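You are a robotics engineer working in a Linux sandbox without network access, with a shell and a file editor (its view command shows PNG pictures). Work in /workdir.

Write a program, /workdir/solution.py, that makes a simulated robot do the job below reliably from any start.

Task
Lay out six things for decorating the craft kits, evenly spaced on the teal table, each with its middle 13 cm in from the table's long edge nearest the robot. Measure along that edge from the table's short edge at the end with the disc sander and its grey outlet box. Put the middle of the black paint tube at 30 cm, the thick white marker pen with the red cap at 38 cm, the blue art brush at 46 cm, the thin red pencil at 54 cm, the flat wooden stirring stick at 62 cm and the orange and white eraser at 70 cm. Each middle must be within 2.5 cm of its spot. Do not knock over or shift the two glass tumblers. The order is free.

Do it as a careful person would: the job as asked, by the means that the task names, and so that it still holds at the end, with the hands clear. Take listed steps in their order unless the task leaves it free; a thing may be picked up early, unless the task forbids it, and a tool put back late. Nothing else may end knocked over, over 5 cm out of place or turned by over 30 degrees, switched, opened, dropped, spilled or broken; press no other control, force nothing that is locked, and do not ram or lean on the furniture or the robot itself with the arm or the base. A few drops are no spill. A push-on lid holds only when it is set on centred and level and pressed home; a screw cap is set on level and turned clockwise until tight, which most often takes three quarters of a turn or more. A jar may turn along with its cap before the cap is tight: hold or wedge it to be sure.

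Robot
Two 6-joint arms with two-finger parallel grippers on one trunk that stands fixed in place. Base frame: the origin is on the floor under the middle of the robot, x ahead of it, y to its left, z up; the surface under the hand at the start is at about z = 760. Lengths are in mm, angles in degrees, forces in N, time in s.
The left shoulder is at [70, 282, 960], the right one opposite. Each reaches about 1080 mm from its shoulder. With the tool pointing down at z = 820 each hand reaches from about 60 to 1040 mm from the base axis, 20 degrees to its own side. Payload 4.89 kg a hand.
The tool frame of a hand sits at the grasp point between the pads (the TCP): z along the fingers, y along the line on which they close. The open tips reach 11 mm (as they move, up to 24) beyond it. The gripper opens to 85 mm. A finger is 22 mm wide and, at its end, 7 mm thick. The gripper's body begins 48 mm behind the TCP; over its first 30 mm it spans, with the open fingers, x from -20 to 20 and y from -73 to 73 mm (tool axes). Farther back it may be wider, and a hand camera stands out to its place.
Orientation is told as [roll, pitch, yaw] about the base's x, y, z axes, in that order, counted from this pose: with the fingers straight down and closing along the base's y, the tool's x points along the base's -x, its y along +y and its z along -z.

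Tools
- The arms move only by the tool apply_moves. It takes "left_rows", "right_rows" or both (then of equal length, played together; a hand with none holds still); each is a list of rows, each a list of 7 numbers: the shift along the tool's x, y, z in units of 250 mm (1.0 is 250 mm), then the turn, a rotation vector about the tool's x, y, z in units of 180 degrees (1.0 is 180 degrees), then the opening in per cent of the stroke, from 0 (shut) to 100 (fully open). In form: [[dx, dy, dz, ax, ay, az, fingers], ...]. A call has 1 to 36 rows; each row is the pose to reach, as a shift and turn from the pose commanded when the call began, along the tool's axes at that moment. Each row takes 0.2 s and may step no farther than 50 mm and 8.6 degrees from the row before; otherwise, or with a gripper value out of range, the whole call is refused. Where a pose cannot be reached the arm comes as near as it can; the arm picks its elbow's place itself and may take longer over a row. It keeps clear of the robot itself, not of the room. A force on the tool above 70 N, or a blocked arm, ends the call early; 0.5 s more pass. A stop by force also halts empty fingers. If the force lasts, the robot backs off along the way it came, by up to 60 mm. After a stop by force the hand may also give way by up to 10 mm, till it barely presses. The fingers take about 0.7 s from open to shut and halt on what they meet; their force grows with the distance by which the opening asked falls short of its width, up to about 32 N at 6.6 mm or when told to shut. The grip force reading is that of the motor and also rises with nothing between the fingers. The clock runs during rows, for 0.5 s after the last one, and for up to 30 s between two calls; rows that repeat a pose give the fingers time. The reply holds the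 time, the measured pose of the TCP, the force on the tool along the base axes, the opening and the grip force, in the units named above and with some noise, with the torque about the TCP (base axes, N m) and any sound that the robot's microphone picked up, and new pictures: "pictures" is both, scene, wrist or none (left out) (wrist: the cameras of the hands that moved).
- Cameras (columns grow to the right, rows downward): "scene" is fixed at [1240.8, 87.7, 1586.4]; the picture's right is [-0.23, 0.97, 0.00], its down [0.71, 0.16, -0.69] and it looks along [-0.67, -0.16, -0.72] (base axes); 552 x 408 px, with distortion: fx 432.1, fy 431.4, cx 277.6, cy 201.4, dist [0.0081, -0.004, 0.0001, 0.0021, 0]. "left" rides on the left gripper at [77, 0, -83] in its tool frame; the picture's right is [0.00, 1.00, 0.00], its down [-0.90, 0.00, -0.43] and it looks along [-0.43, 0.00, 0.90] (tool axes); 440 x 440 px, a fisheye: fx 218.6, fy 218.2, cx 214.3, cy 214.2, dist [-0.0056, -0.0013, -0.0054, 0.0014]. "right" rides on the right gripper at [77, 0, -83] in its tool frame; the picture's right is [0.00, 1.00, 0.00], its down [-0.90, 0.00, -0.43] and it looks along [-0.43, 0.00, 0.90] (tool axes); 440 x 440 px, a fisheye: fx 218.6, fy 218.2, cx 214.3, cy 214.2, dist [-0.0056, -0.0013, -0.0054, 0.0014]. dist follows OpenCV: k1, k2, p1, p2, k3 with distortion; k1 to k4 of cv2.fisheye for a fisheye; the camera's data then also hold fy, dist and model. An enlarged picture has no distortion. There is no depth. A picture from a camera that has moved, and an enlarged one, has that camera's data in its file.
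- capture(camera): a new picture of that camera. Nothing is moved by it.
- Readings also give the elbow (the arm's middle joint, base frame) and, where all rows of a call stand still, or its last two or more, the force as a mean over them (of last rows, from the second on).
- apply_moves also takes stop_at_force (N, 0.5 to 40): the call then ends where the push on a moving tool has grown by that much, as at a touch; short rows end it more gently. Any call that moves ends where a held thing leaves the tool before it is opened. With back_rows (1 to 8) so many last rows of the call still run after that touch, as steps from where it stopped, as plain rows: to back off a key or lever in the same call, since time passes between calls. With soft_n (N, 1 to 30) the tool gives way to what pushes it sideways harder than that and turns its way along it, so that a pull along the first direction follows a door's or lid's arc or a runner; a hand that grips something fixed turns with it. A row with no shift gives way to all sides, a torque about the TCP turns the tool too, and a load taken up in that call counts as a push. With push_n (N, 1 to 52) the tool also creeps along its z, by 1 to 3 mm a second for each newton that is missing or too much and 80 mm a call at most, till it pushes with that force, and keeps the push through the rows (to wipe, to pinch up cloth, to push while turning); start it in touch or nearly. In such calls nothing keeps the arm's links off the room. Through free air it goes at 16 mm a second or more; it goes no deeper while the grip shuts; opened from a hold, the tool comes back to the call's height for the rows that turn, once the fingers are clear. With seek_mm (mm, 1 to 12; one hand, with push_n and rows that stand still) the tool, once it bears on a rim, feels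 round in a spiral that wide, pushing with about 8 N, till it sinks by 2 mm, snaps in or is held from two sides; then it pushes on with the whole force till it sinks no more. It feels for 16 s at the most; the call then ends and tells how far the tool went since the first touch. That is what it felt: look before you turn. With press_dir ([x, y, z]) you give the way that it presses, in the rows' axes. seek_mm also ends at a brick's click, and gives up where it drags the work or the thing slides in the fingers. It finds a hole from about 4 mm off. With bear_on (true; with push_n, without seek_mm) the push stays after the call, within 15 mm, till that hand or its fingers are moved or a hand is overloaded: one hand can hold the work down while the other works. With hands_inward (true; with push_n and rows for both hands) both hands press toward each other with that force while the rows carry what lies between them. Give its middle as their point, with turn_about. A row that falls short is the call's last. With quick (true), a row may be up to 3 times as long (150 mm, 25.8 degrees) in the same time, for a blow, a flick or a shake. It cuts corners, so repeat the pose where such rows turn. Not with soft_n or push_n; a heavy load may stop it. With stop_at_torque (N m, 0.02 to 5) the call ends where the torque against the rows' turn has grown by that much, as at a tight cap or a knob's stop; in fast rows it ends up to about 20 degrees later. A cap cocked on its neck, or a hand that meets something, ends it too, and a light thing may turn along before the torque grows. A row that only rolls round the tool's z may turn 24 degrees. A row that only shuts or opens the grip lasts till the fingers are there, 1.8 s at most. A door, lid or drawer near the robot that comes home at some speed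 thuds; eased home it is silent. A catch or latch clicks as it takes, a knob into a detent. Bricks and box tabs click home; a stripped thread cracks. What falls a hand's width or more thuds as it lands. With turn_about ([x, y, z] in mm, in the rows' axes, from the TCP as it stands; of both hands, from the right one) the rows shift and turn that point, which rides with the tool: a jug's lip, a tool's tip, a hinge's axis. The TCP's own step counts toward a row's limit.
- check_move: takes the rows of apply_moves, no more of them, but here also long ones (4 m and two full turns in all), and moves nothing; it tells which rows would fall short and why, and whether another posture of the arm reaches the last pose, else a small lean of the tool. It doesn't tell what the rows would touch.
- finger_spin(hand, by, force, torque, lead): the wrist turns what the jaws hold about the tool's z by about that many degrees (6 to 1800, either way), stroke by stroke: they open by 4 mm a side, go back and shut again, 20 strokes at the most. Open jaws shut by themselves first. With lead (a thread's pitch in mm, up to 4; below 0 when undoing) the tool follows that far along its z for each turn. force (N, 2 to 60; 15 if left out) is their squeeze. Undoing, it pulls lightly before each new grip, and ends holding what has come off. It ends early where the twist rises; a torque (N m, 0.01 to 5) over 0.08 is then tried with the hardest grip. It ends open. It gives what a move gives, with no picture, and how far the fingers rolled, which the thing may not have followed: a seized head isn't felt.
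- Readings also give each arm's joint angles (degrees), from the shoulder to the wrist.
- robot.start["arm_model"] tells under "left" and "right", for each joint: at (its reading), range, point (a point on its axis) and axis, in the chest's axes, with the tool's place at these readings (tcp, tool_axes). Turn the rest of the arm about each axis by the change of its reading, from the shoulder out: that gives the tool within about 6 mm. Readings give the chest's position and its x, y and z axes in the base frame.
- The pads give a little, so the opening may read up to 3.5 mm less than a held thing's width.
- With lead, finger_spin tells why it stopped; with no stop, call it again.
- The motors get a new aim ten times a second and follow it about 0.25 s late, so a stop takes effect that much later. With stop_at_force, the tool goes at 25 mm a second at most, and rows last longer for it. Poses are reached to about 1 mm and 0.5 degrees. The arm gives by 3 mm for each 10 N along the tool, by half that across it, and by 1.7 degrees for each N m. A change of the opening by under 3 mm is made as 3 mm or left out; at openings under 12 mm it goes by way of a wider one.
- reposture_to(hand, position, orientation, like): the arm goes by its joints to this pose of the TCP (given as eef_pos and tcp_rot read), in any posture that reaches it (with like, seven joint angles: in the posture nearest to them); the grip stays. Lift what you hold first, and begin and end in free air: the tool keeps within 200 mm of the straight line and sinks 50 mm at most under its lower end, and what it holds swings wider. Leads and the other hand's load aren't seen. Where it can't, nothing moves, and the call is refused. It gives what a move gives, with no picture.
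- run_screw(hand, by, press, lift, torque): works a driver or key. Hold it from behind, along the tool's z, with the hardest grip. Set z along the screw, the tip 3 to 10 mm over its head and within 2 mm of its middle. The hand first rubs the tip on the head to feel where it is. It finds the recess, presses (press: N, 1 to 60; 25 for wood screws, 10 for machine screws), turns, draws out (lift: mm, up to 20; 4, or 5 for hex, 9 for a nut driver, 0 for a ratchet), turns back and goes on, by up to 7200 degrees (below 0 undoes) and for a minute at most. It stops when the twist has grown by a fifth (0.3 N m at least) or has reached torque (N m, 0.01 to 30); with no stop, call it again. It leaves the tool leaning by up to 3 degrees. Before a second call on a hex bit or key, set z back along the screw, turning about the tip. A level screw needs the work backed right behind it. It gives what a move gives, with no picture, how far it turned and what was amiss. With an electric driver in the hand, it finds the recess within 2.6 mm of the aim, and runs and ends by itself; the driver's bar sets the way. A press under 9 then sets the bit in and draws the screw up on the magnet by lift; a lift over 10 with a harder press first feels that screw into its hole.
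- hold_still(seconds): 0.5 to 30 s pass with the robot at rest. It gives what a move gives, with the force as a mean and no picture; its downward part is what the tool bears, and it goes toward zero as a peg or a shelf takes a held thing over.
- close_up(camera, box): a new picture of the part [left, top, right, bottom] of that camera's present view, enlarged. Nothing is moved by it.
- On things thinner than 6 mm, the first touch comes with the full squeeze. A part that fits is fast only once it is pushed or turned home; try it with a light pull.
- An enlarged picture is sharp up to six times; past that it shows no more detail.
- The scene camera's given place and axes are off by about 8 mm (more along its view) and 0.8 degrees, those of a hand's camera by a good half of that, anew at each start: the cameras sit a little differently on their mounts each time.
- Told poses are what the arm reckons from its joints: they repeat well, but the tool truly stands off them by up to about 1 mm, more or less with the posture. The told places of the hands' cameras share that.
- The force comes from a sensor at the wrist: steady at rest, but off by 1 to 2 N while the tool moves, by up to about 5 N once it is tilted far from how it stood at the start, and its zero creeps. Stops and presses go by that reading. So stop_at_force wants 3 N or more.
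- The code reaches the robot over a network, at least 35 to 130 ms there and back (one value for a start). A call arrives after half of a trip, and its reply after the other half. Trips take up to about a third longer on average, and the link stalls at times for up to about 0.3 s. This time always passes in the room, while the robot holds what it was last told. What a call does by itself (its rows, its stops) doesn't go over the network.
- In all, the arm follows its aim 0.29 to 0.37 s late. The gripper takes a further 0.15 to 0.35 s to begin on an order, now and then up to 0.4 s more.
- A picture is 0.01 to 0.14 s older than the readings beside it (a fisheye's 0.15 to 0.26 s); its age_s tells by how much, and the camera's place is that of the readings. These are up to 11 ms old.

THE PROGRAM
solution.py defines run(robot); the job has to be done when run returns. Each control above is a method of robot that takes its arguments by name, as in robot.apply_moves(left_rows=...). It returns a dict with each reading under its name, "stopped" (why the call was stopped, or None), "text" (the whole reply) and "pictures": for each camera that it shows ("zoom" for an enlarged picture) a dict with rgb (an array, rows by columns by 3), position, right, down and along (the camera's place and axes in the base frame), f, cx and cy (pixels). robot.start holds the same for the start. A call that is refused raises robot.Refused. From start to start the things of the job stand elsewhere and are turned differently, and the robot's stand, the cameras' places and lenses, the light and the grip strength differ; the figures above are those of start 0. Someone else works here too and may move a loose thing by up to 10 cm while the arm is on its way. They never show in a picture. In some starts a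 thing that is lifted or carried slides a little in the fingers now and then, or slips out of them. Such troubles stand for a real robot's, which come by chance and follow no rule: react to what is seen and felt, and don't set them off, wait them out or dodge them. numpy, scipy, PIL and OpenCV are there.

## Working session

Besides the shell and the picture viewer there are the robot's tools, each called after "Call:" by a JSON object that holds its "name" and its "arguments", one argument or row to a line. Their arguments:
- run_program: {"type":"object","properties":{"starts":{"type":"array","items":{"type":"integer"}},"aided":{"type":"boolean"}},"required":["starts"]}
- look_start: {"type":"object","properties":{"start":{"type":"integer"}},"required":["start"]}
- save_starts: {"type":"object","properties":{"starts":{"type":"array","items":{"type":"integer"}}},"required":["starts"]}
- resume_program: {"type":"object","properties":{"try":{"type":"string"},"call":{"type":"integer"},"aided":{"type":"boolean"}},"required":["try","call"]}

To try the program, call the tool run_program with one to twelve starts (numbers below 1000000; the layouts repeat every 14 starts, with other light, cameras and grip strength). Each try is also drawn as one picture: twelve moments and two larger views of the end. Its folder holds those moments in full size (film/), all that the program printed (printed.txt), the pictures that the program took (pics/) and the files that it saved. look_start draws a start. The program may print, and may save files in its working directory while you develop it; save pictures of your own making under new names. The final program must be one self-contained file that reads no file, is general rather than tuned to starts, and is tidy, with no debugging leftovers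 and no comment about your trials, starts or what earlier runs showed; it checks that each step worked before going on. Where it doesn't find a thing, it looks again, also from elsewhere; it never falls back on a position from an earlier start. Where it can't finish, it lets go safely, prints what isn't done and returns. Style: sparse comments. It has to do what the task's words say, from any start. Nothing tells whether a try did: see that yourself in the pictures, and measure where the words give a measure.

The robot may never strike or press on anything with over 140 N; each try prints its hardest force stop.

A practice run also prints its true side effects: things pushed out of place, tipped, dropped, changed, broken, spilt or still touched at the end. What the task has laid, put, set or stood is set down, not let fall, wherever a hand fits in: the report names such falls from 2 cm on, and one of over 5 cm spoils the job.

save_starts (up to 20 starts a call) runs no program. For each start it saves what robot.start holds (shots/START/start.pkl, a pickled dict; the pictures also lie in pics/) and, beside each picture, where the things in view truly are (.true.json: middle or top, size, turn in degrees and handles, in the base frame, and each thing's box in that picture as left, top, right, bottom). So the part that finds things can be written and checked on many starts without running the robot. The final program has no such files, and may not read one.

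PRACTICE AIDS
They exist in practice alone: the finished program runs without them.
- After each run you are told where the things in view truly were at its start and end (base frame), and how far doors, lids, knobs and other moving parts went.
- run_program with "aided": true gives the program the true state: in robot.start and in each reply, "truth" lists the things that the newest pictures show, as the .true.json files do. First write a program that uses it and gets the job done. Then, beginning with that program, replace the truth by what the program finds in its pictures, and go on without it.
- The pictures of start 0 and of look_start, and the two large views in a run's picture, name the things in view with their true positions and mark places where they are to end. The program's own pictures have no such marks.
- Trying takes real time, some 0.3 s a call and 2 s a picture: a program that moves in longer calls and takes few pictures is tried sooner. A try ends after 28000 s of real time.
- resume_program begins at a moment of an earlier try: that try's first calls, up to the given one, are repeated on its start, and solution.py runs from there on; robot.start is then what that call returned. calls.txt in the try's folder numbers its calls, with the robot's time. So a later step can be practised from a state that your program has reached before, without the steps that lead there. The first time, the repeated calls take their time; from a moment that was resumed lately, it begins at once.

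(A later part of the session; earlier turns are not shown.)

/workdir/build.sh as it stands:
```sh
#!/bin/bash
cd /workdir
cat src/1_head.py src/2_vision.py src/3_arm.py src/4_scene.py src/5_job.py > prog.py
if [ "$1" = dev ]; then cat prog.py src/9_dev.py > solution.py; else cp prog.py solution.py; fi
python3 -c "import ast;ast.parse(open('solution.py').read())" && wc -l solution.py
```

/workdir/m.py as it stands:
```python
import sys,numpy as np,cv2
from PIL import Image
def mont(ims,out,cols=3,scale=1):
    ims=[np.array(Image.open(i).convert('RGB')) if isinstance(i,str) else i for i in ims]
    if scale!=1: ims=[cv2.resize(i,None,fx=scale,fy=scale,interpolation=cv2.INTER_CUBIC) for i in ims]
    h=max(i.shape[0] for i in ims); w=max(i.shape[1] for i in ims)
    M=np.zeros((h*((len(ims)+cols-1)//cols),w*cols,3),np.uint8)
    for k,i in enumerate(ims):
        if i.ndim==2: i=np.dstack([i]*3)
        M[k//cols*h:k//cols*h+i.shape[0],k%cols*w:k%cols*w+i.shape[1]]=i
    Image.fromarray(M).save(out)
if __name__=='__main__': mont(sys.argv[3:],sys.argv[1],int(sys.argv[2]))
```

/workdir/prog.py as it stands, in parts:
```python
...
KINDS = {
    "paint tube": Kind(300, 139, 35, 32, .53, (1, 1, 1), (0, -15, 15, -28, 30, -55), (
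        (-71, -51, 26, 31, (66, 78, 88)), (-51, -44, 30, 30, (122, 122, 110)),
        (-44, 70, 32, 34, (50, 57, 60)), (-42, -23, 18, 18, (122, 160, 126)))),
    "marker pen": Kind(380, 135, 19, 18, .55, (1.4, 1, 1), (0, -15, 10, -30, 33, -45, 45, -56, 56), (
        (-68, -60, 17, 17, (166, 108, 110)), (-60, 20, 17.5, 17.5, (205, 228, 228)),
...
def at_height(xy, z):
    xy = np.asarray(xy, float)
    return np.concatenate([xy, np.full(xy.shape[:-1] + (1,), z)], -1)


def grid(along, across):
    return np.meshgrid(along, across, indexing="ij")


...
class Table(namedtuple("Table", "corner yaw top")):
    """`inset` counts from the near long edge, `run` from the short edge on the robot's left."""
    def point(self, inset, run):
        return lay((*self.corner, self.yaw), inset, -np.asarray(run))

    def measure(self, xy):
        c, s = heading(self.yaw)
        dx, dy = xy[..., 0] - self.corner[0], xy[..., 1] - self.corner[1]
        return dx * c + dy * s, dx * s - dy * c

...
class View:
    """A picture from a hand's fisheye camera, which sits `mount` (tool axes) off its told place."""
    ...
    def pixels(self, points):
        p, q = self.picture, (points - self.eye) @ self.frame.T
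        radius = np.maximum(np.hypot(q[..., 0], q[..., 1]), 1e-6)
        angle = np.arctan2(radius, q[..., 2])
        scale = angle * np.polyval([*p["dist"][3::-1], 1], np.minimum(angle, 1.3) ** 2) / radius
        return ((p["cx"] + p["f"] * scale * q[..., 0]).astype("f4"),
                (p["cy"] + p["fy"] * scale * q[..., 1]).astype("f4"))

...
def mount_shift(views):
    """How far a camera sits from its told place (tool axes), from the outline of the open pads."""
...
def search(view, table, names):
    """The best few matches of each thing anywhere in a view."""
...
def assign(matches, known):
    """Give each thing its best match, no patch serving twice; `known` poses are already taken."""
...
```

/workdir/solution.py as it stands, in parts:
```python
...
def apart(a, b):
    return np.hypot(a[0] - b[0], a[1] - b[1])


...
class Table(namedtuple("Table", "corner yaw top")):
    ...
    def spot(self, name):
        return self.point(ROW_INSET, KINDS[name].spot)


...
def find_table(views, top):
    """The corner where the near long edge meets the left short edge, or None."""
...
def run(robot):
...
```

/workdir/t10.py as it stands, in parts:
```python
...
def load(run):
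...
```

```bash
cd /workdir && cat > t27.py <<'E'
from prog import *; import json,glob,sys
from m import mont
def pics(run):
    out=[]
    for f in sorted(glob.glob(f'runs/{run}/pics/*.json')):
        if 'scene' in f or 'true' in f or '/000_' in f: continue
        j=json.load(open(f)); out.append((f,j))
    return out
def view(f,j,mount=np.zeros(3)):
    p={k:(np.array(v) if isinstance(v,list) else v) for k,v in j.items()}; p['rgb']=cv2.imread(f[:-5]+'.png')[...,::-1].copy()
    C=np.array([[0,1,0],[-.9,0,-.43],[-.43,0,.9]]); C/=np.linalg.norm(C,axis=1)[:,None]
    axes=np.array([p['right'],p['down'],p['along']]).T@C
    return View(p,p['position']-axes@[77,0,-83],axes,85,mount)
if __name__=='__main__':
    print(json.load(open('runs/014_start6307/pics/201_left.json')))
    P=pics('014_start6307'); tb=Table(np.array([440.,550]),0,760); ims=[]
    M={s:mount_shift([view(*x) for x in P if s in x[0]][:k]) for s,k in(('left',6),('right',4))}
    for f,j in P[-2:]:
        v=view(f,j,M['left' if 'left' in f else 'right']); k=2
        xy=tb.point(*grid(np.arange(-20,270,1/k),np.arange(200,790,1/k)))
        im=cv2.remap(v.rgb,*v.pixels(at_height(xy,765)),cv2.INTER_LINEAR)
        cv2.line(im,(0,20*k),(im.shape[1],20*k),(255,255,0))
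        for n in KINDS: cv2.circle(im,((KINDS[n].spot-200)*k,150*k),25*k,(255,255,0))
        ims.append(im)
        print(f[-14:],{n:np.round(tb.measure(m.pose)).tolist() for n,m in assign(search(v,tb,list(KINDS)),{}).items() if m.slant<.8})
    cv2.imwrite('v/a.png',np.vstack(ims)[...,::-1])
E
python3 t27.py
```

```text
{'position': [543.6, 169.3, 1042.1], 'right': [0.002, 1.0, -0.0003], 'down': [0.9031, -0.0017, 0.4295], 'along': [0.4295, -0.0011, -0.9031], 'f': 218.6, 'cx': 214.3, 'cy': 214.2, 'fy': 218.2, 'dist': [-0.0056, -0.0013, -0.0054, 0.0014], 'model': 'fisheye', 'age_s': 0.161}
196_right.json {'pencil': [131.0, 542.0], 'art brush': [131.0, 464.0], 'stirring stick': [129.0, 623.0], 'eraser': [129.0, 702.0]}
/201_left.json {'pencil': [128.0, 542.0], 'art brush': [128.0, 463.0], 'marker pen': [129.0, 381.0], 'paint tube': [125.0, 303.0]}
```

View /workdir/v/a.png

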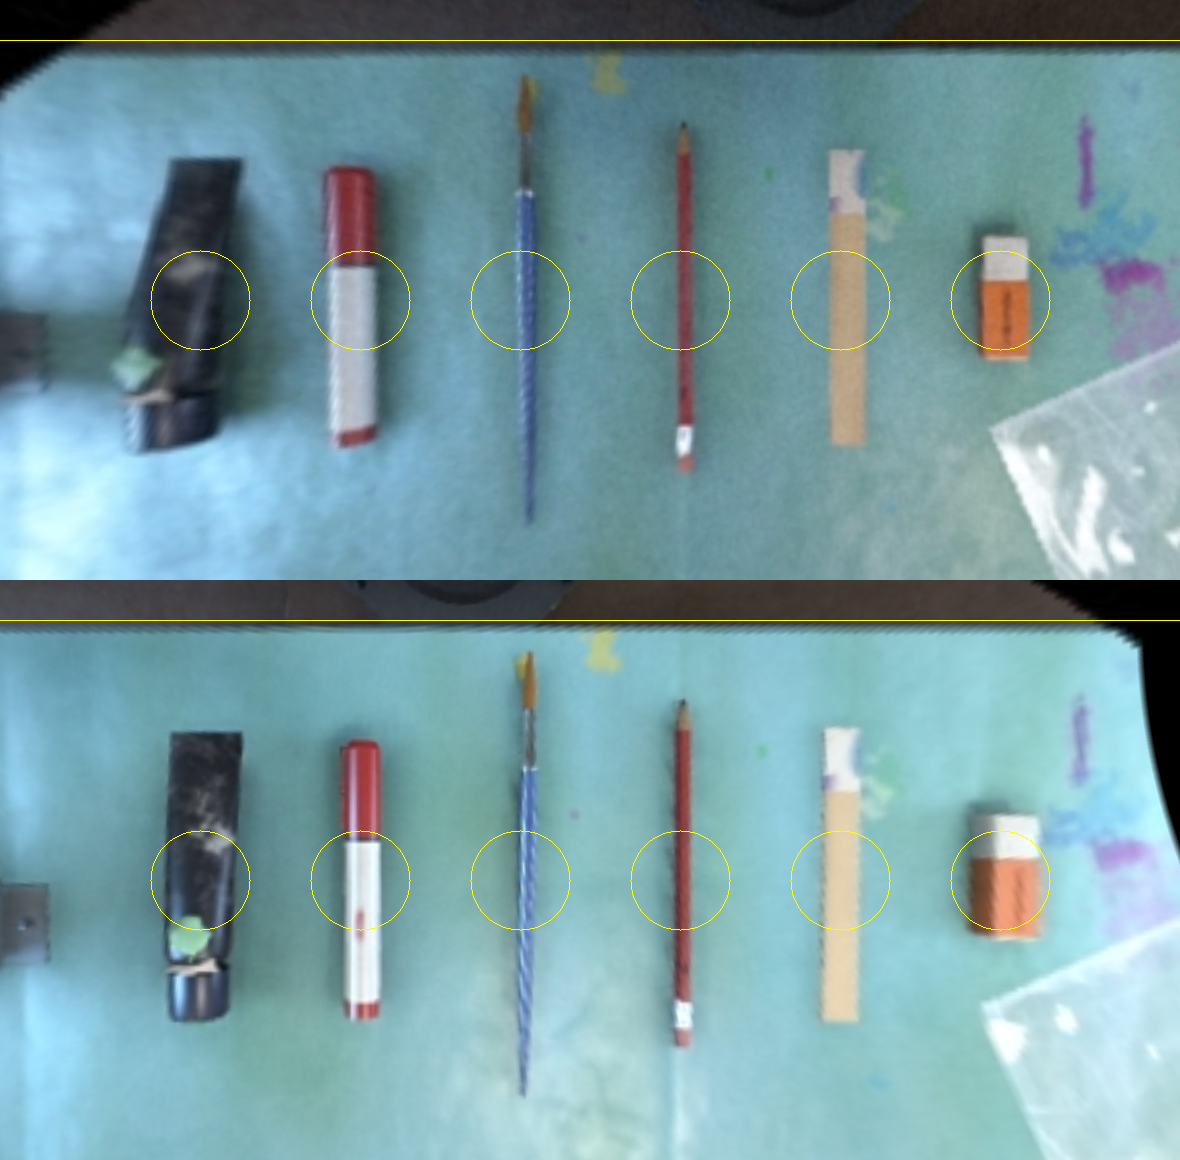

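Call:
{"name": "run_program", "arguments": {
  "starts": [14012,28013,42003,56007,70010,84004,98013,112008,126012,140007]
}}

```text
start 14012: the program ran to its end; ended at 286 s after 152 calls; force stops 0; side effects: none; picture: runs/015_start14012/film.png
truly, at the start (base frame, mm): paint tube middle [479.0, -290.0, 775.0], turned 160.0 degrees; craft table middle [1066.0, -500.0, 739.0], turned 90.0 degrees; marker pen middle [697.0, 345.0, 769.0], turned -180.0 degrees; art brush middle [769.0, 192.0, 765.0], turned 180.0 degrees; pencil middle [733.0, 86.0, 764.0], turned 180.0 degrees; stirring stick middle [747.0, -21.0, 761.0], turned 180.0 degrees; eraser middle [469.0, -164.0, 766.0], turned -180.0 degrees; tumbler middle [449.0, -517.0, 806.0], turned -32.0 degrees; rinsing glass middle [843.0, 543.0, 806.0], turned -68.0 degrees; disc sander plug middle [582.0, 450.0, 845.0], turned 90.0 degrees; craft kit in cellophane middle [685.0, -231.0, 765.0], turned 66.0 degrees; craft kit in cellophane middle [704.0, -358.0, 768.0], turned 68.0 degrees; disc sander cord middle [743.0, 422.0, 768.0]; craft kit in cellophane middle [841.0, -277.0, 771.0], turned 66.0 degrees; craft kit in cellophane middle [827.0, -420.0, 773.0], turned 75.0 degrees
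truly, at the end (base frame, mm): paint tube middle [516.0, 298.0, 775.0], turned 179.0 degrees; craft table middle [1066.0, -500.0, 739.0], turned 90.0 degrees; marker pen middle [520.0, 220.0, 769.0], turned 180.0 degrees; art brush middle [519.0, 138.0, 765.0], turned -180.0 degrees; pencil middle [520.0, 57.0, 764.0], turned 180.0 degrees; stirring stick middle [520.0, -23.0, 761.0], turned -179.0 degrees; eraser middle [520.0, -102.0, 766.0], turned -180.0 degrees; tumbler middle [449.0, -517.0, 806.0], turned -32.0 degrees; rinsing glass middle [843.0, 543.0, 806.0], turned -68.0 degrees; paper gift bag middle [611.0, -664.0, 874.0]; disc sander plug middle [582.0, 450.0, 845.0], turned 90.0 degrees; paper gift bag middle [708.0, -657.0, 874.0]; paper gift bag middle [634.0, -798.0, 874.0]
truly, parts that move: sanding disc turns from 0 (shut) to 360 (open) degrees: 0 at the start, 0 to 0 on the way, 0 at the end; sander switch turns from 8 (shut) to -8 (open) degrees: 8 at the start, 8 to 8 on the way, 8 at the end
All six things are on their spots.

start 28013: the program ran to its end; ended at 301 s after 169 calls; force stops 0; side effects: none; picture: runs/015_start28013/film.png
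truly, at the start (base frame, mm): paint tube middle [429.0, -290.0, 775.0], turned 160.0 degrees; craft table middle [1016.0, -500.0, 739.0], turned 90.0 degrees; marker pen middle [795.0, 204.0, 769.0], turned -180.0 degrees; art brush middle [777.0, 171.0, 765.0], turned 180.0 degrees; pencil middle [743.0, 35.0, 764.0], turned 180.0 degrees; stirring stick middle [690.0, -9.0, 761.0], turned 180.0 degrees; eraser middle [412.0, -161.0, 766.0], turned -180.0 degrees; tumbler middle [412.0, -435.0, 806.0], turned 99.0 degrees; rinsing glass middle [686.0, 509.0, 806.0], turned 118.0 degrees; disc sander cord middle [693.0, 422.0, 768.0]; disc sander plug middle [532.0, 450.0, 845.0], turned 90.0 degrees; craft kit in cellophane middle [635.0, -231.0, 765.0], turned 66.0 degrees; craft kit in cellophane middle [654.0, -358.0, 768.0], turned 68.0 degrees; sanding disc middle [1035.0, 390.0, 865.0], turned to 0.0 degrees (shut 0.0, open 360.0); craft kit in cellophane middle [791.0, -277.0, 771.0], turned 66.0 degrees; sander switch middle [1010.0, 513.0, 816.0], turned to 8.0 degrees (shut 8.0, open -8.0)
truly, at the end (base frame, mm): paint tube middle [470.0, 297.0, 775.0], turned -179.0 degrees; craft table middle [1016.0, -500.0, 739.0], turned 90.0 degrees; marker pen middle [471.0, 216.0, 769.0], turned -180.0 degrees; art brush middle [473.0, 134.0, 765.0], turned -180.0 degrees; pencil middle [471.0, 56.0, 764.0], turned -180.0 degrees; stirring stick middle [472.0, -24.0, 761.0], turned 180.0 degrees; eraser middle [473.0, -104.0, 766.0], turned 180.0 degrees; tumbler middle [412.0, -435.0, 806.0], turned 99.0 degrees; rinsing glass middle [686.0, 509.0, 806.0], turned 118.0 degrees; paper gift bag middle [561.0, -664.0, 874.0]; disc sander plug middle [532.0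, 450.0, 845.0], turned 90.0 degrees; paper gift bag middle [658.0, -657.0, 874.0]; paper gift bag middle [584.0, -798.0, 874.0]; paper gift bag middle [658.0, -790.0, 874.0]; paper gift bag middle [737.0, -659.0, 874.0]
truly, parts that move: sanding disc turns from 0 (shut) to 360 (open) degrees: 0 at the start, 0 to 0 on the way, 0 at the end; sander switch turns from 8 (shut) to -8 (open) degrees: 8 at the start, 8 to 8 on the way, 8 at the end; kitchen scale tare button slides from 0 (shut) to 2 (open) mm: -0 at the start, -0 to -0 on the way, -0 at the end
All six things are on their spots.

start 42003: the program ran to its end; ended at 259 s after 151 calls; force stops 0; side effects: none; picture: runs/015_start42003/film.png
truly, at the start (base frame, mm): paint tube middle [429.0, -290.0, 775.0], turned 160.0 degrees; craft table middle [1016.0, -500.0, 739.0], turned 90.0 degrees; marker pen middle [606.0, 185.0, 769.0], turned -180.0 degrees; art brush middle [696.0, 112.0, 765.0], turned 180.0 degrees; pencil middle [804.0, 21.0, 764.0], turned 180.0 degrees; stirring stick middle [752.0, -41.0, 761.0], turned 180.0 degrees; eraser middle [370.0, -216.0, 766.0], turned 180.0 degrees; tumbler middle [437.0, -557.0, 806.0], turned -48.0 degrees; rinsing glass middle [620.0, 337.0, 806.0], turned 69.0 degrees; craft kit in cellophane middle [635.0, -231.0, 765.0], turned 66.0 degrees; disc sander plug middle [532.0, 450.0, 845.0], turned 90.0 degrees; craft kit in cellophane middle [654.0, -358.0, 768.0], turned 68.0 degrees; craft kit in cellophane middle [791.0, -277.0, 771.0], turned 66.0 degrees; disc sander cord middle [693.0, 422.0, 768.0]; craft kit in cellophane middle [777.0, -420.0, 773.0], turned 75.0 degrees
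truly, at the end (base frame, mm): paint tube middle [468.0, 297.0, 775.0], turned -180.0 degrees; craft table middle [1016.0, -500.0, 739.0], turned 90.0 degrees; marker pen middle [469.0, 219.0, 769.0], turned -180.0 degrees; art brush middle [468.0, 137.0, 765.0], turned -180.0 degrees; pencil middle [471.0, 57.0, 764.0], turned -180.0 degrees; stirring stick middle [472.0, -23.0, 761.0], turned 179.0 degrees; eraser middle [470.0, -104.0, 766.0], turned -180.0 degrees; tumbler middle [437.0, -557.0, 806.0], turned -48.0 degrees; rinsing glass middle [620.0, 337.0, 806.0], turned 69.0 degrees; paper gift bag middle [561.0, -664.0, 874.0]; disc sander plug middle [532.0, 450.0, 845.0], turned 90.0 degrees; paper gift bag middle [658.0, -657.0, 874.0]; paper gift bag middle [584.0, -798.0, 874.0]; paper gift bag middle [658.0, -790.0, 874.0]; paper gift bag middle [737.0, -659.0, 874.0]
truly, parts that move: sanding disc turns from 0 (shut) to 360 (open) degrees: 0 at the start, 0 to 0 on the way, 0 at the end; sander switch turns from 8 (shut) to -8 (open) degrees: 8 at the start, 8 to 8 on the way, 8 at the end; kitchen scale tare button slides from 0 (shut) to 2 (open) mm: -0 at the start, -0 to -0 on the way, -0 at the end
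All six things are on their spots.

start 56007: the program ran to its end; ended at 327 s after 190 calls; force stops 0; side effects: none; picture: runs/015_start56007/film.png
truly, at the start (base frame, mm): paint tube middle [529.0, -340.0, 775.0], turned 160.0 degrees; craft table middle [1116.0, -550.0, 739.0], turned 90.0 degrees; marker pen middle [798.0, 121.0, 769.0], turned -180.0 degrees; art brush middle [863.0, 90.0, 765.0], turned 180.0 degrees; pencil middle [873.0, 50.0, 764.0], turned 180.0 degrees; stirring stick middle [841.0, -94.0, 761.0], turned 180.0 degrees; eraser middle [501.0, -125.0, 766.0], turned -180.0 degrees; tumbler middle [485.0, -474.0, 806.0], turned -56.0 degrees; rinsing glass middle [873.0, 274.0, 806.0], turned 142.0 degrees; disc sander plug middle [632.0, 400.0, 845.0], turned 90.0 degrees; craft kit in cellophane middle [735.0, -281.0, 765.0], turned 66.0 degrees; disc sander cord middle [793.0, 372.0, 768.0]; craft kit in cellophane middle [754.0, -408.0, 768.0], turned 68.0 degrees; craft kit in cellophane middle [891.0, -327.0, 771.0], turned 66.0 degrees; craft kit in cellophane middle [877.0, -470.0, 773.0], turned 75.0 degrees
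truly, at the end (base frame, mm): paint tube middle [568.0, 250.0, 775.0], turned 179.0 degrees; craft table middle [1116.0, -550.0, 739.0], turned 90.0 degrees; marker pen middle [569.0, 172.0, 769.0], turned -180.0 degrees; art brush middle [569.0, 89.0, 765.0], turned -180.0 degrees; pencil middle [568.0, 10.0, 764.0], turned -180.0 degrees; stirring stick middle [569.0, -69.0, 761.0], turned 179.0 degrees; eraser middle [568.0, -150.0, 766.0], turned 180.0 degrees; tumbler middle [485.0, -474.0, 806.0], turned -56.0 degrees; rinsing glass middle [873.0, 274.0, 806.0], turned 142.0 degrees; paper gift bag middle [661.0, -714.0, 874.0]; disc sander plug middle [632.0, 400.0, 845.0], turned 90.0 degrees
truly, parts that move: sander switch turns from 8 (shut) to -8 (open) degrees: 8 at the start, 8 to 8 on the way, 8 at the end; sanding disc turns from 0 (shut) to 360 (open) degrees: 0 at the start, 0 to 0 on the way, 0 at the end
All six things are on their spots.

start 70010: the program ran to its end; ended at 274 s after 167 calls; force stops 0; side effects: none; picture: runs/015_start70010/film.png
truly, at the start (base frame, mm): paint tube middle [479.0, -340.0, 775.0], turned 160.0 degrees; craft table middle [1066.0, -550.0, 739.0], turned 90.0 degrees; marker pen middle [571.0, 120.0, 769.0], turned -180.0 degrees; art brush middle [644.0, 87.0, 765.0], turned -180.0 degrees; pencil middle [778.0, -1.0, 764.0], turned -180.0 degrees; stirring stick middle [805.0, -35.0, 761.0], turned -180.0 degrees; eraser middle [426.0, -228.0, 766.0], turned -180.0 degrees; tumbler middle [503.0, -633.0, 806.0], turned -155.0 degrees; rinsing glass middle [702.0, 240.0, 806.0], turned -169.0 degrees; disc sander plug middle [582.0, 400.0, 845.0], turned 90.0 degrees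; disc sander cord middle [743.0, 372.0, 768.0]; craft kit in cellophane middle [685.0, -281.0, 765.0], turned 66.0 degrees; craft kit in cellophane middle [704.0, -408.0, 768.0], turned 68.0 degrees; craft kit in cellophane middle [841.0, -327.0, 771.0], turned 66.0 degrees; craft kit in cellophane middle [827.0, -470.0, 773.0], turned 75.0 degrees; paper gift bag middle [708.0, -706.0, 874.0]
truly, at the end (base frame, mm): paint tube middle [523.0, 253.0, 775.0], turned 179.0 degrees; craft table middle [1066.0, -550.0, 739.0], turned 90.0 degrees; marker pen middle [520.0, 175.0, 769.0], turned -180.0 degrees; art brush middle [522.0, 93.0, 765.0], turned -180.0 degrees; pencil middle [522.0, 12.0, 764.0], turned -180.0 degrees; stirring stick middle [521.0, -66.0, 761.0], turned 179.0 degrees; eraser middle [520.0, -146.0, 766.0], turned 180.0 degrees; tumbler middle [503.0, -633.0, 806.0], turned -155.0 degrees; rinsing glass middle [702.0, 240.0, 806.0], turned -169.0 degrees; paper gift bag middle [612.0, -714.0, 874.0]; disc sander plug middle [582.0, 400.0, 845.0], turned 90.0 degrees; paper gift bag middle [708.0, -706.0, 874.0]; paper gift bag middle [634.0, -847.0, 874.0]
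truly, parts that move: sanding disc turns from 0 (shut) to 360 (open) degrees: 0 at the start, 0 to 0 on the way, 0 at the end; sander switch turns from 8 (shut) to -8 (open) degrees: 8 at the start, 8 to 8 on the way, 8 at the end
All six things are on their spots.

start 84004: the program ran to its end; ended at 349 s after 206 calls; force stops 0; side effects: none; picture: runs/015_start84004/film.png
truly, at the start (base frame, mm): paint tube middle [529.0, -290.0, 775.0], turned 160.0 degrees; craft table middle [1116.0, -500.0, 739.0], turned 90.0 degrees; marker pen middle [817.0, 183.0, 769.0], turned -180.0 degrees; art brush middle [689.0, 99.0, 765.0], turned 180.0 degrees; pencil middle [693.0, -8.0, 764.0], turned 180.0 degrees; stirring stick middle [876.0, -43.0, 761.0], turned 180.0 degrees; eraser middle [478.0, -191.0, 766.0], turned -180.0 degrees; tumbler middle [495.0, -553.0, 806.0], turned -79.0 degrees; rinsing glass middle [780.0, 271.0, 806.0], turned 23.0 degrees; disc sander plug middle [632.0, 450.0, 845.0], turned 90.0 degrees; disc sander cord middle [793.0, 422.0, 768.0]; craft kit in cellophane middle [735.0, -231.0, 765.0], turned 66.0 degrees; craft kit in cellophane middle [754.0, -358.0, 768.0], turned 68.0 degrees
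truly, at the end (base frame, mm): paint tube middle [567.0, 297.0, 775.0], turned -177.0 degrees; craft table middle [1116.0, -500.0, 739.0], turned 90.0 degrees; marker pen middle [569.0, 217.0, 769.0], turned 180.0 degrees; art brush middle [568.0, 136.0, 765.0], turned -180.0 degrees; pencil middle [568.0, 55.0, 764.0], turned 180.0 degrees; stirring stick middle [572.0, -24.0, 761.0], turned -180.0 degrees; eraser middle [571.0, -105.0, 766.0], turned -180.0 degrees; tumbler middle [495.0, -553.0, 806.0], turned -79.0 degrees; rinsing glass middle [780.0, 271.0, 806.0], turned 23.0 degrees; paper gift bag middle [661.0, -664.0, 874.0]; disc sander plug middle [632.0, 450.0, 845.0], turned 90.0 degrees; paper gift bag middle [684.0, -798.0, 874.0]; paper gift bag middle [758.0, -657.0, 874.0]
truly, parts that move: sander switch turns from 8 (shut) to -8 (open) degrees: 8 at the start, 8 to 8 on the way, 8 at the end
All six things are on their spots.

start 98013: the program ran to its end; ended at 256 s after 152 calls; force stops 0; side effects: none; picture: runs/015_start98013/film.png
truly, at the start (base frame, mm): paint tube middle [429.0, -290.0, 775.0], turned 160.0 degrees; craft table middle [1016.0, -500.0, 739.0], turned 90.0 degrees; marker pen middle [795.0, 204.0, 769.0], turned -180.0 degrees; art brush middle [777.0, 171.0, 765.0], turned 180.0 degrees; pencil middle [743.0, 35.0, 764.0], turned 180.0 degrees; stirring stick middle [690.0, -9.0, 761.0], turned 180.0 degrees; eraser middle [412.0, -161.0, 766.0], turned -180.0 degrees; tumbler middle [412.0, -435.0, 806.0], turned 99.0 degrees; rinsing glass middle [686.0, 509.0, 806.0], turned 118.0 degrees; disc sander cord middle [693.0, 422.0, 768.0]; disc sander plug middle [532.0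, 450.0, 845.0], turned 90.0 degrees; craft kit in cellophane middle [635.0, -231.0, 765.0], turned 66.0 degrees; craft kit in cellophane middle [654.0, -358.0, 768.0], turned 68.0 degrees; sander switch middle [1010.0, 513.0, 816.0], turned to 8.0 degrees (shut 8.0, open -8.0); craft kit in cellophane middle [791.0, -277.0, 771.0], turned 66.0 degrees; kitchen scale middle [1020.0, 130.0, 769.0], turned 94.0 degrees
truly, at the end (base frame, mm): paint tube middle [470.0, 304.0, 775.0], turned 179.0 degrees; craft table middle [1016.0, -500.0, 739.0], turned 90.0 degrees; marker pen middle [471.0, 225.0, 769.0], turned 180.0 degrees; art brush middle [472.0, 144.0, 765.0], turned 179.0 degrees; pencil middle [471.0, 66.0, 764.0], turned 179.0 degrees; stirring stick middle [472.0, -17.0, 761.0], turned 180.0 degrees; eraser middle [472.0, -96.0, 766.0], turned 180.0 degrees; tumbler middle [412.0, -435.0, 806.0], turned 99.0 degrees; rinsing glass middle [686.0, 509.0, 806.0], turned 118.0 degrees; paper gift bag middle [561.0, -664.0, 874.0]; disc sander plug middle [532.0, 450.0, 845.0], turned 90.0 degrees; paper gift bag middle [658.0, -657.0, 874.0]; paper gift bag middle [584.0, -798.0, 874.0]; paper gift bag middle [658.0, -790.0, 874.0]; paper gift bag middle [737.0, -659.0, 874.0]
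truly, parts that move: sander switch turns from 8 (shut) to -8 (open) degrees: 8 at the start, 8 to 8 on the way, 8 at the end; kitchen scale tare button slides from 0 (shut) to 2 (open) mm: -0 at the start, -0 to -0 on the way, -0 at the end
All six things are on their spots.

start 112008: the program ran to its end; ended at 336 s after 187 calls; force stops 0; side effects: none; picture: runs/015_start112008/film.png
truly, at the start (base frame, mm): paint tube middle [529.0, -340.0, 775.0], turned 160.0 degrees; craft table middle [1116.0, -550.0, 739.0], turned 90.0 degrees; marker pen middle [780.0, 203.0, 769.0], turned -180.0 degrees; art brush middle [637.0, 54.0, 765.0], turned -180.0 degrees; pencil middle [710.0, -84.0, 764.0], turned -180.0 degrees; stirring stick middle [787.0, -121.0, 761.0], turned -180.0 degrees; eraser middle [485.0, -199.0, 766.0], turned -180.0 degrees; tumbler middle [525.0, -573.0, 806.0], turned 45.0 degrees; rinsing glass middle [827.0, 285.0, 806.0], turned -80.0 degrees; craft kit in cellophane middle [735.0, -281.0, 765.0], turned 66.0 degrees; craft kit in cellophane middle [754.0, -408.0, 768.0], turned 68.0 degrees; disc sander plug middle [632.0, 400.0, 845.0], turned 90.0 degrees; craft kit in cellophane middle [891.0, -327.0, 771.0], turned 66.0 degrees; craft kit in cellophane middle [877.0, -470.0, 773.0], turned 75.0 degrees; paper gift bag middle [758.0, -706.0, 874.0]; disc sander cord middle [793.0, 372.0, 768.0]
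truly, at the end (base frame, mm): paint tube middle [569.0, 250.0, 775.0], turned -179.0 degrees; craft table middle [1116.0, -550.0, 739.0], turned 90.0 degrees; marker pen middle [569.0, 169.0, 769.0], turned -180.0 degrees; art brush middle [570.0, 89.0, 765.0], turned -180.0 degrees; pencil middle [569.0, 9.0, 764.0], turned -180.0 degrees; stirring stick middle [570.0, -71.0, 761.0], turned 180.0 degrees; eraser middle [571.0, -152.0, 766.0], turned -180.0 degrees; tumbler middle [525.0, -573.0, 806.0], turned 45.0 degrees; rinsing glass middle [827.0, 285.0, 806.0], turned -80.0 degrees; paper gift bag middle [662.0, -714.0, 874.0]; disc sander plug middle [632.0, 400.0, 845.0], turned 90.0 degrees
truly, parts that move: sanding disc turns from 0 (shut) to 360 (open) degrees: 0 at the start, 0 to 0 on the way, 0 at the end; sander switch turns from 8 (shut) to -8 (open) degrees: 8 at the start, 8 to 8 on the way, 8 at the end
All six things are on their spots.

start 126012: the program ran to its end; ended at 319 s after 176 calls; force stops 0; side effects: none; picture: runs/015_start126012/film.png
truly, at the start (base frame, mm): paint tube middle [479.0, -290.0, 775.0], turned 160.0 degrees; craft table middle [1066.0, -500.0, 739.0], turned 90.0 degrees; marker pen middle [697.0, 345.0, 769.0], turned -180.0 degrees; art brush middle [769.0, 192.0, 765.0], turned 180.0 degrees; pencil middle [733.0, 86.0, 764.0], turned 180.0 degrees; stirring stick middle [747.0, -21.0, 761.0], turned 180.0 degrees; eraser middle [469.0, -164.0, 766.0], turned -180.0 degrees; tumbler middle [449.0, -517.0, 806.0], turned -32.0 degrees; rinsing glass middle [843.0, 543.0, 806.0], turned -68.0 degrees; disc sander plug middle [582.0, 450.0, 845.0], turned 90.0 degrees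; craft kit in cellophane middle [685.0, -231.0, 765.0], turned 66.0 degrees; disc sander cord middle [743.0, 422.0, 768.0]; craft kit in cellophane middle [704.0, -358.0, 768.0], turned 68.0 degrees; craft kit in cellophane middle [841.0, -277.0, 771.0], turned 66.0 degrees; craft kit in cellophane middle [827.0, -420.0, 773.0], turned 75.0 degrees
truly, at the end (base frame, mm): paint tube middle [517.0, 300.0, 775.0], turned -180.0 degrees; craft table middle [1066.0, -500.0, 739.0], turned 90.0 degrees; marker pen middle [519.0, 221.0, 769.0], turned 180.0 degrees; art brush middle [521.0, 138.0, 765.0], turned -180.0 degrees; pencil middle [520.0, 59.0, 764.0], turned -180.0 degrees; stirring stick middle [521.0, -20.0, 761.0], turned 179.0 degrees; eraser middle [521.0, -100.0, 766.0], turned -179.0 degrees; tumbler middle [449.0, -517.0, 806.0], turned -32.0 degrees; rinsing glass middle [843.0, 543.0, 806.0], turned -68.0 degrees; paper gift bag middle [611.0, -664.0, 874.0]; disc sander plug middle [582.0, 450.0, 845.0], turned 90.0 degrees; paper gift bag middle [708.0, -657.0, 874.0]; paper gift bag middle [634.0, -798.0, 874.0]
truly, parts that move: sanding disc turns from 0 (shut) to 360 (open) degrees: 0 at the start, 0 to 0 on the way, 0 at the end; sander switch turns from 8 (shut) to -8 (open) degrees: 8 at the start, 8 to 8 on the way, 8 at the end; kitchen scale tare button slides from 0 (shut) to 2 (open) mm: -0 at the start, -0 to -0 on the way, -0 at the end
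All six things are on their spots.

start 140007: the program ran to its end; ended at 274 s after 155 calls; force stops 0; side effects: none; picture: runs/015_start140007/film.png
truly, at the start (base frame, mm): paint tube middle [529.0, -340.0, 775.0], turned 160.0 degrees; craft table middle [1116.0, -550.0, 739.0], turned 90.0 degrees; marker pen middle [798.0, 121.0, 769.0], turned -180.0 degrees; art brush middle [863.0, 90.0, 765.0], turned 180.0 degrees; pencil middle [873.0, 50.0, 764.0], turned 180.0 degrees; stirring stick middle [841.0, -94.0, 761.0], turned 180.0 degrees; eraser middle [501.0, -125.0, 766.0], turned -180.0 degrees; tumbler middle [485.0, -474.0, 806.0], turned -56.0 degrees; rinsing glass middle [873.0, 274.0, 806.0], turned 142.0 degrees; disc sander plug middle [632.0, 400.0, 845.0], turned 90.0 degrees; craft kit in cellophane middle [735.0, -281.0, 765.0], turned 66.0 degrees; craft kit in cellophane middle [754.0, -408.0, 768.0], turned 68.0 degrees; disc sander cord middle [793.0, 372.0, 768.0]; craft kit in cellophane middle [891.0, -327.0, 771.0], turned 66.0 degrees; craft kit in cellophane middle [877.0, -470.0, 773.0], turned 75.0 degrees
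truly, at the end (base frame, mm): paint tube middle [571.0, 247.0, 775.0], turned -180.0 degrees; craft table middle [1116.0, -550.0, 739.0], turned 90.0 degrees; marker pen middle [572.0, 169.0, 769.0], turned -180.0 degrees; art brush middle [569.0, 87.0, 765.0], turned -180.0 degrees; pencil middle [572.0, 5.0, 764.0], turned -180.0 degrees; stirring stick middle [572.0, -73.0, 761.0], turned 180.0 degrees; eraser middle [572.0, -153.0, 766.0], turned -180.0 degrees; tumbler middle [485.0, -474.0, 806.0], turned -56.0 degrees; rinsing glass middle [873.0, 274.0, 806.0], turned 142.0 degrees; paper gift bag middle [661.0, -714.0, 874.0]; disc sander plug middle [632.0, 400.0, 845.0], turned 90.0 degrees
truly, parts that move: sander switch turns from 8 (shut) to -8 (open) degrees: 8 at the start, 8 to 8 on the way, 8 at the end; sanding disc turns from 0 (shut) to 360 (open) degrees: 0 at the start, 0 to 0 on the way, 0 at the end
All six things are on their spots.
```

```bash
cd /workdir && cat > t28.py <<'E'
from t27 import *
def job(run):
    P=pics(run); M={s:mount_shift([view(*x) for x in P if s in x[0]][:k]) for s,k in(('left',6),('right',4))}
    V=[view(f,j,M['left' if 'left' in f else 'right']) for f,j in P]
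    tb=find_table(V[:10],760); out=[]; picks=0
    def see(v): return {n:m.pose for n,m in assign(search(v,tb,list(KINDS)),{}).items()}
    for k,v in enumerate(V):
        if k<10 or v.tcp[2]>850: continue
        A,B=see(V[k-1]),see(V[k+1]); picks+=1
        n=min(A,key=lambda n:apart(A[n],V[k-1].tcp)); went=apart(V[k+1].tcp,V[k-1].tcp)
        if n not in B: out.append(f'{n}: not in next picture {k+1}, hand went {went:.0f}'); continue
        off=apart(B[n],tb.spot(n))
        if off>10: out.append(f'{n}: pic {k+1} hand went {went:.0f}, thing went {apart(A[n],B[n]):.0f}, off spot {off:.0f}')
    return f'{run[4:]} pics {len(V)} picks {picks} | '+' | '.join(out)
if __name__=='__main__':
    from multiprocessing import Pool
    cv2.setNumThreads(1)
    print('\n'.join(Pool(2).map(job,[r[5:] for a in('014','015') for r in sorted(glob.glob('runs/'+a+'*'))],1)))
E
OMP_NUM_THREADS=1 python3 t28.py; md5sum solution.py runs/015_start140007/solution.py
```

```text
start1400 pics 33 picks 7 | pencil: pic 21 hand went 2, thing went 63, off spot 178
start2101 pics 33 picks 7 | art brush: pic 18 hand went 1, thing went 70, off spot 162
start2802 pics 33 picks 7 | pencil: pic 21 hand went 3, thing went 73, off spot 94
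start3503 pics 33 picks 7 | stirring stick: pic 24 hand went 261, thing went 207, off spot 76
start4204 pics 30 picks 6 | 
start4905 pics 33 picks 7 | art brush: pic 18 hand went 2, thing went 79, off spot 200
start5606 pics 30 picks 6 | 
start6307 pics 33 picks 7 | stirring stick: pic 24 hand went 177, thing went 155, off spot 117
start7008 pics 30 picks 6 | 
start7709 pics 30 picks 6 | 
start8410 pics 33 picks 7 | stirring stick: pic 24 hand went 1, thing went 35, off spot 287
start9111 pics 30 picks 6 | 
start112008 pics 36 picks 8 | marker pen: pic 15 hand went 2, thing went 94, off spot 232 | stirring stick: pic 27 hand went 128, thing went 90, off spot 133
start126012 pics 40 picks 6 | 
start140007 pics 30 picks 6 | 
start14012 pics 30 picks 6 | 
start28013 pics 33 picks 7 | stirring stick: pic 18 hand went 193, thing went 143, off spot 78
start42003 pics 30 picks 6 | 
start56007 pics 36 picks 8 | stirring stick: pic 24 hand went 239, thing went 237, off spot 32 | eraser: pic 30 hand went 71, thing went 26, off spot 48
start70010 pics 33 picks 7 | eraser: pic 27 hand went 2, thing went 90, off spot 32
start84004 pics 39 picks 9 | stirring stick: pic 24 hand went 2, thing went 14, off spot 309 | stirring stick: pic 27 hand went 309, thing went 305, off spot 16 | stirring stick: pic 30 hand went 1, thing went 41, off spot 58
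start98013 pics 30 picks 6 | 
a82bcaff051b250826896353317b89e3  solution.py
a82bcaff051b250826896353317b89e3  runs/015_start140007/solution.py
```

```bash
cd /workdir && cat > t29.py <<'E'
from t27 import *
ims=[]
for r,ks in (('015_start84004',(22,23,24,25,26,27,29,30)),('014_start8410',(22,23,24)),('015_start56007',(28,29,30))):
    P=pics(r)
    for k in ks:
        im=cv2.imread(P[k][0][:-5]+'.png')[:340,70:370,::-1].copy(); cv2.putText(im,r[9:]+':'+str(k),(5,330),0,.6,(255,255,0),1); ims.append(im)
rows=[np.hstack(ims[:8]),np.hstack(ims[8:]+[ims[0]*0]*2)]
cv2.imwrite('v/a.png',cv2.resize(np.vstack(rows),None,fx=.8,fy=.8,interpolation=cv2.INTER_AREA)[...,::-1])
E
python3 t29.py
```

```text
(no output)
```

View /workdir/v/a.png

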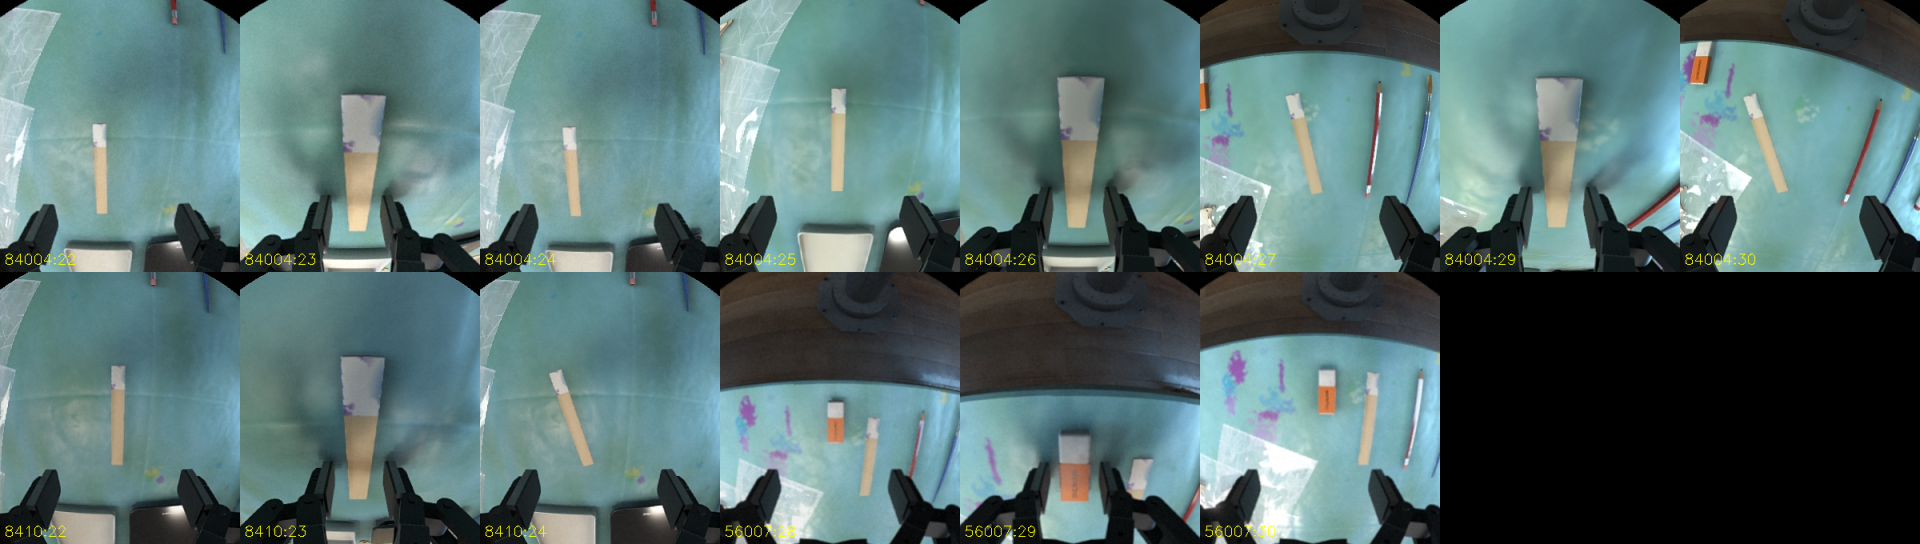

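```bash
cd /workdir && ./build.sh dev
```

```text
980 solution.py
```

Call:
{"name": "run_program", "arguments": {
  "starts": [84004,8410,28013],
  "aided": true
}}

```text
start 84004: the program ran to its end; ended at 258 s after 152 calls; force stops 0; side effects: none; picture: runs/016_start84004/film.png
truly, at the start (base frame, mm): paint tube middle [529.0, -290.0, 775.0], turned 160.0 degrees; craft table middle [1116.0, -500.0, 739.0], turned 90.0 degrees; marker pen middle [817.0, 183.0, 769.0], turned -180.0 degrees; art brush middle [689.0, 99.0, 765.0], turned 180.0 degrees; pencil middle [693.0, -8.0, 764.0], turned 180.0 degrees; stirring stick middle [876.0, -43.0, 761.0], turned 180.0 degrees; eraser middle [478.0, -191.0, 766.0], turned -180.0 degrees; tumbler middle [495.0, -553.0, 806.0], turned -79.0 degrees; rinsing glass middle [780.0, 271.0, 806.0], turned 23.0 degrees; disc sander plug middle [632.0, 450.0, 845.0], turned 90.0 degrees; disc sander cord middle [793.0, 422.0, 768.0]; craft kit in cellophane middle [735.0, -231.0, 765.0], turned 66.0 degrees; craft kit in cellophane middle [754.0, -358.0, 768.0], turned 68.0 degrees
truly, at the end (base frame, mm): paint tube middle [566.0, 296.0, 775.0], turned -179.0 degrees; craft table middle [1116.0, -500.0, 739.0], turned 90.0 degrees; marker pen middle [569.0, 217.0, 769.0], turned 180.0 degrees; art brush middle [568.0, 136.0, 765.0], turned 180.0 degrees; pencil middle [570.0, 55.0, 764.0], turned 180.0 degrees; stirring stick middle [570.0, -24.0, 761.0], turned 179.0 degrees; eraser middle [571.0, -105.0, 766.0], turned -180.0 degrees; tumbler middle [495.0, -553.0, 806.0], turned -79.0 degrees; rinsing glass middle [780.0, 271.0, 806.0], turned 23.0 degrees; paper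 gift bag middle [661.0, -664.0, 874.0]; disc sander plug middle [632.0, 450.0, 845.0], turned 90.0 degrees; paper gift bag middle [684.0, -798.0, 874.0]; paper gift bag middle [758.0, -657.0, 874.0]
truly, parts that move: sander switch turns from 8 (shut) to -8 (open) degrees: 8 at the start, 8 to 8 on the way, 8 at the end
All six things are on their spots.

start 8410: the program ran to its end; ended at 274 s after 166 calls; force stops 0; side effects: none; picture: runs/016_start8410/film.png
truly, at the start (base frame, mm): paint tube middle [479.0, -340.0, 775.0], turned 160.0 degrees; craft table middle [1066.0, -550.0, 739.0], turned 90.0 degrees; marker pen middle [571.0, 120.0, 769.0], turned -180.0 degrees; art brush middle [644.0, 87.0, 765.0], turned 180.0 degrees; pencil middle [778.0, -1.0, 764.0], turned 180.0 degrees; stirring stick middle [805.0, -35.0, 761.0], turned 180.0 degrees; eraser middle [426.0, -228.0, 766.0], turned -180.0 degrees; tumbler middle [503.0, -633.0, 806.0], turned -156.0 degrees; rinsing glass middle [702.0, 240.0, 806.0], turned -169.0 degrees; disc sander plug middle [582.0, 400.0, 845.0], turned 90.0 degrees; disc sander cord middle [743.0, 372.0, 768.0]; craft kit in cellophane middle [685.0, -281.0, 765.0], turned 66.0 degrees; craft kit in cellophane middle [704.0, -408.0, 768.0], turned 68.0 degrees
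truly, at the end (base frame, mm): paint tube middle [527.0, 249.0, 775.0], turned 179.0 degrees; craft table middle [1066.0, -550.0, 739.0], turned 90.0 degrees; marker pen middle [524.0, 171.0, 769.0], turned -179.0 degrees; art brush middle [524.0, 89.0, 765.0], turned 180.0 degrees; pencil middle [522.0, 8.0, 764.0], turned 180.0 degrees; stirring stick middle [523.0, -70.0, 761.0], turned 179.0 degrees; eraser middle [522.0, -151.0, 766.0], turned 180.0 degrees; tumbler middle [503.0, -633.0, 806.0], turned -156.0 degrees; rinsing glass middle [702.0, 240.0, 806.0], turned -169.0 degrees; paper gift bag middle [611.0, -714.0, 874.0]; disc sander plug middle [582.0, 400.0, 845.0], turned 90.0 degrees; paper gift bag middle [708.0, -707.0, 874.0]; paper gift bag middle [634.0, -848.0, 874.0]
truly, parts that move: sander switch turns from 8 (shut) to -8 (open) degrees: 8 at the start, 8 to 8 on the way, 8 at the end; kitchen scale tare button slides from 0 (shut) to 2 (open) mm: -0 at the start, -0 to -0 on the way, -0 at the end
  MOVED stirring stick [805.0, -35.0, 761.0] 180.0 -> [731.0, -83.0, 761.0] 180.0 0
stirring stick r 0 180 -25 36 cost 0.0 legs 1 lift 30 FAILED z 759.6 36.4
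  jump stirring stick [804. -36. 180.] -> [731. -83. 180.] 0.88 look 24
All six things are on their spots.

start 28013: the program ran to its end; ended at 270 s after 151 calls; force stops 0; side effects: none; picture: runs/016_start28013/film.png
truly, at the start (base frame, mm): paint tube middle [429.0, -290.0, 775.0], turned 160.0 degrees; craft table middle [1016.0, -500.0, 739.0], turned 90.0 degrees; marker pen middle [795.0, 204.0, 769.0], turned -180.0 degrees; art brush middle [777.0, 171.0, 765.0], turned 180.0 degrees; pencil middle [743.0, 35.0, 764.0], turned 180.0 degrees; stirring stick middle [690.0, -9.0, 761.0], turned 180.0 degrees; eraser middle [412.0, -161.0, 766.0], turned -180.0 degrees; tumbler middle [412.0, -435.0, 806.0], turned 99.0 degrees; rinsing glass middle [686.0, 509.0, 806.0], turned 118.0 degrees; disc sander cord middle [693.0, 422.0, 768.0]; disc sander plug middle [532.0, 450.0, 845.0], turned 90.0 degrees; craft kit in cellophane middle [635.0, -231.0, 765.0], turned 66.0 degrees; craft kit in cellophane middle [654.0, -358.0, 768.0], turned 68.0 degrees; sanding disc middle [1035.0, 390.0, 865.0], turned to 0.0 degrees (shut 0.0, open 360.0); craft kit in cellophane middle [791.0, -277.0, 771.0], turned 66.0 degrees; sander switch middle [1010.0, 513.0, 816.0], turned to 8.0 degrees (shut 8.0, open -8.0)
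truly, at the end (base frame, mm): paint tube middle [472.0, 297.0, 775.0], turned -179.0 degrees; craft table middle [1016.0, -500.0, 739.0], turned 90.0 degrees; marker pen middle [472.0, 216.0, 769.0], turned -180.0 degrees; art brush middle [473.0, 135.0, 765.0], turned -180.0 degrees; pencil middle [472.0, 56.0, 764.0], turned -180.0 degrees; stirring stick middle [471.0, -25.0, 761.0], turned -180.0 degrees; eraser middle [471.0, -104.0, 766.0], turned -180.0 degrees; tumbler middle [412.0, -435.0, 806.0], turned 99.0 degrees; rinsing glass middle [686.0, 509.0, 806.0], turned 118.0 degrees; paper gift bag middle [561.0, -664.0, 874.0]; disc sander plug middle [532.0, 450.0, 845.0], turned 90.0 degrees; paper gift bag middle [658.0, -657.0, 874.0]; paper gift bag middle [584.0, -798.0, 874.0]; paper gift bag middle [658.0, -790.0, 874.0]; paper gift bag middle [737.0, -659.0, 874.0]
truly, parts that move: sanding disc turns from 0 (shut) to 360 (open) degrees: 0 at the start, 0 to 0 on the way, 0 at the end; sander switch turns from 8 (shut) to -8 (open) degrees: 8 at the start, 8 to 8 on the way, 8 at the end; kitchen scale tare button slides from 0 (shut) to 2 (open) mm: -0 at the start, -0 to -0 on the way, -0 at the end
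All six things are on their spots.
```

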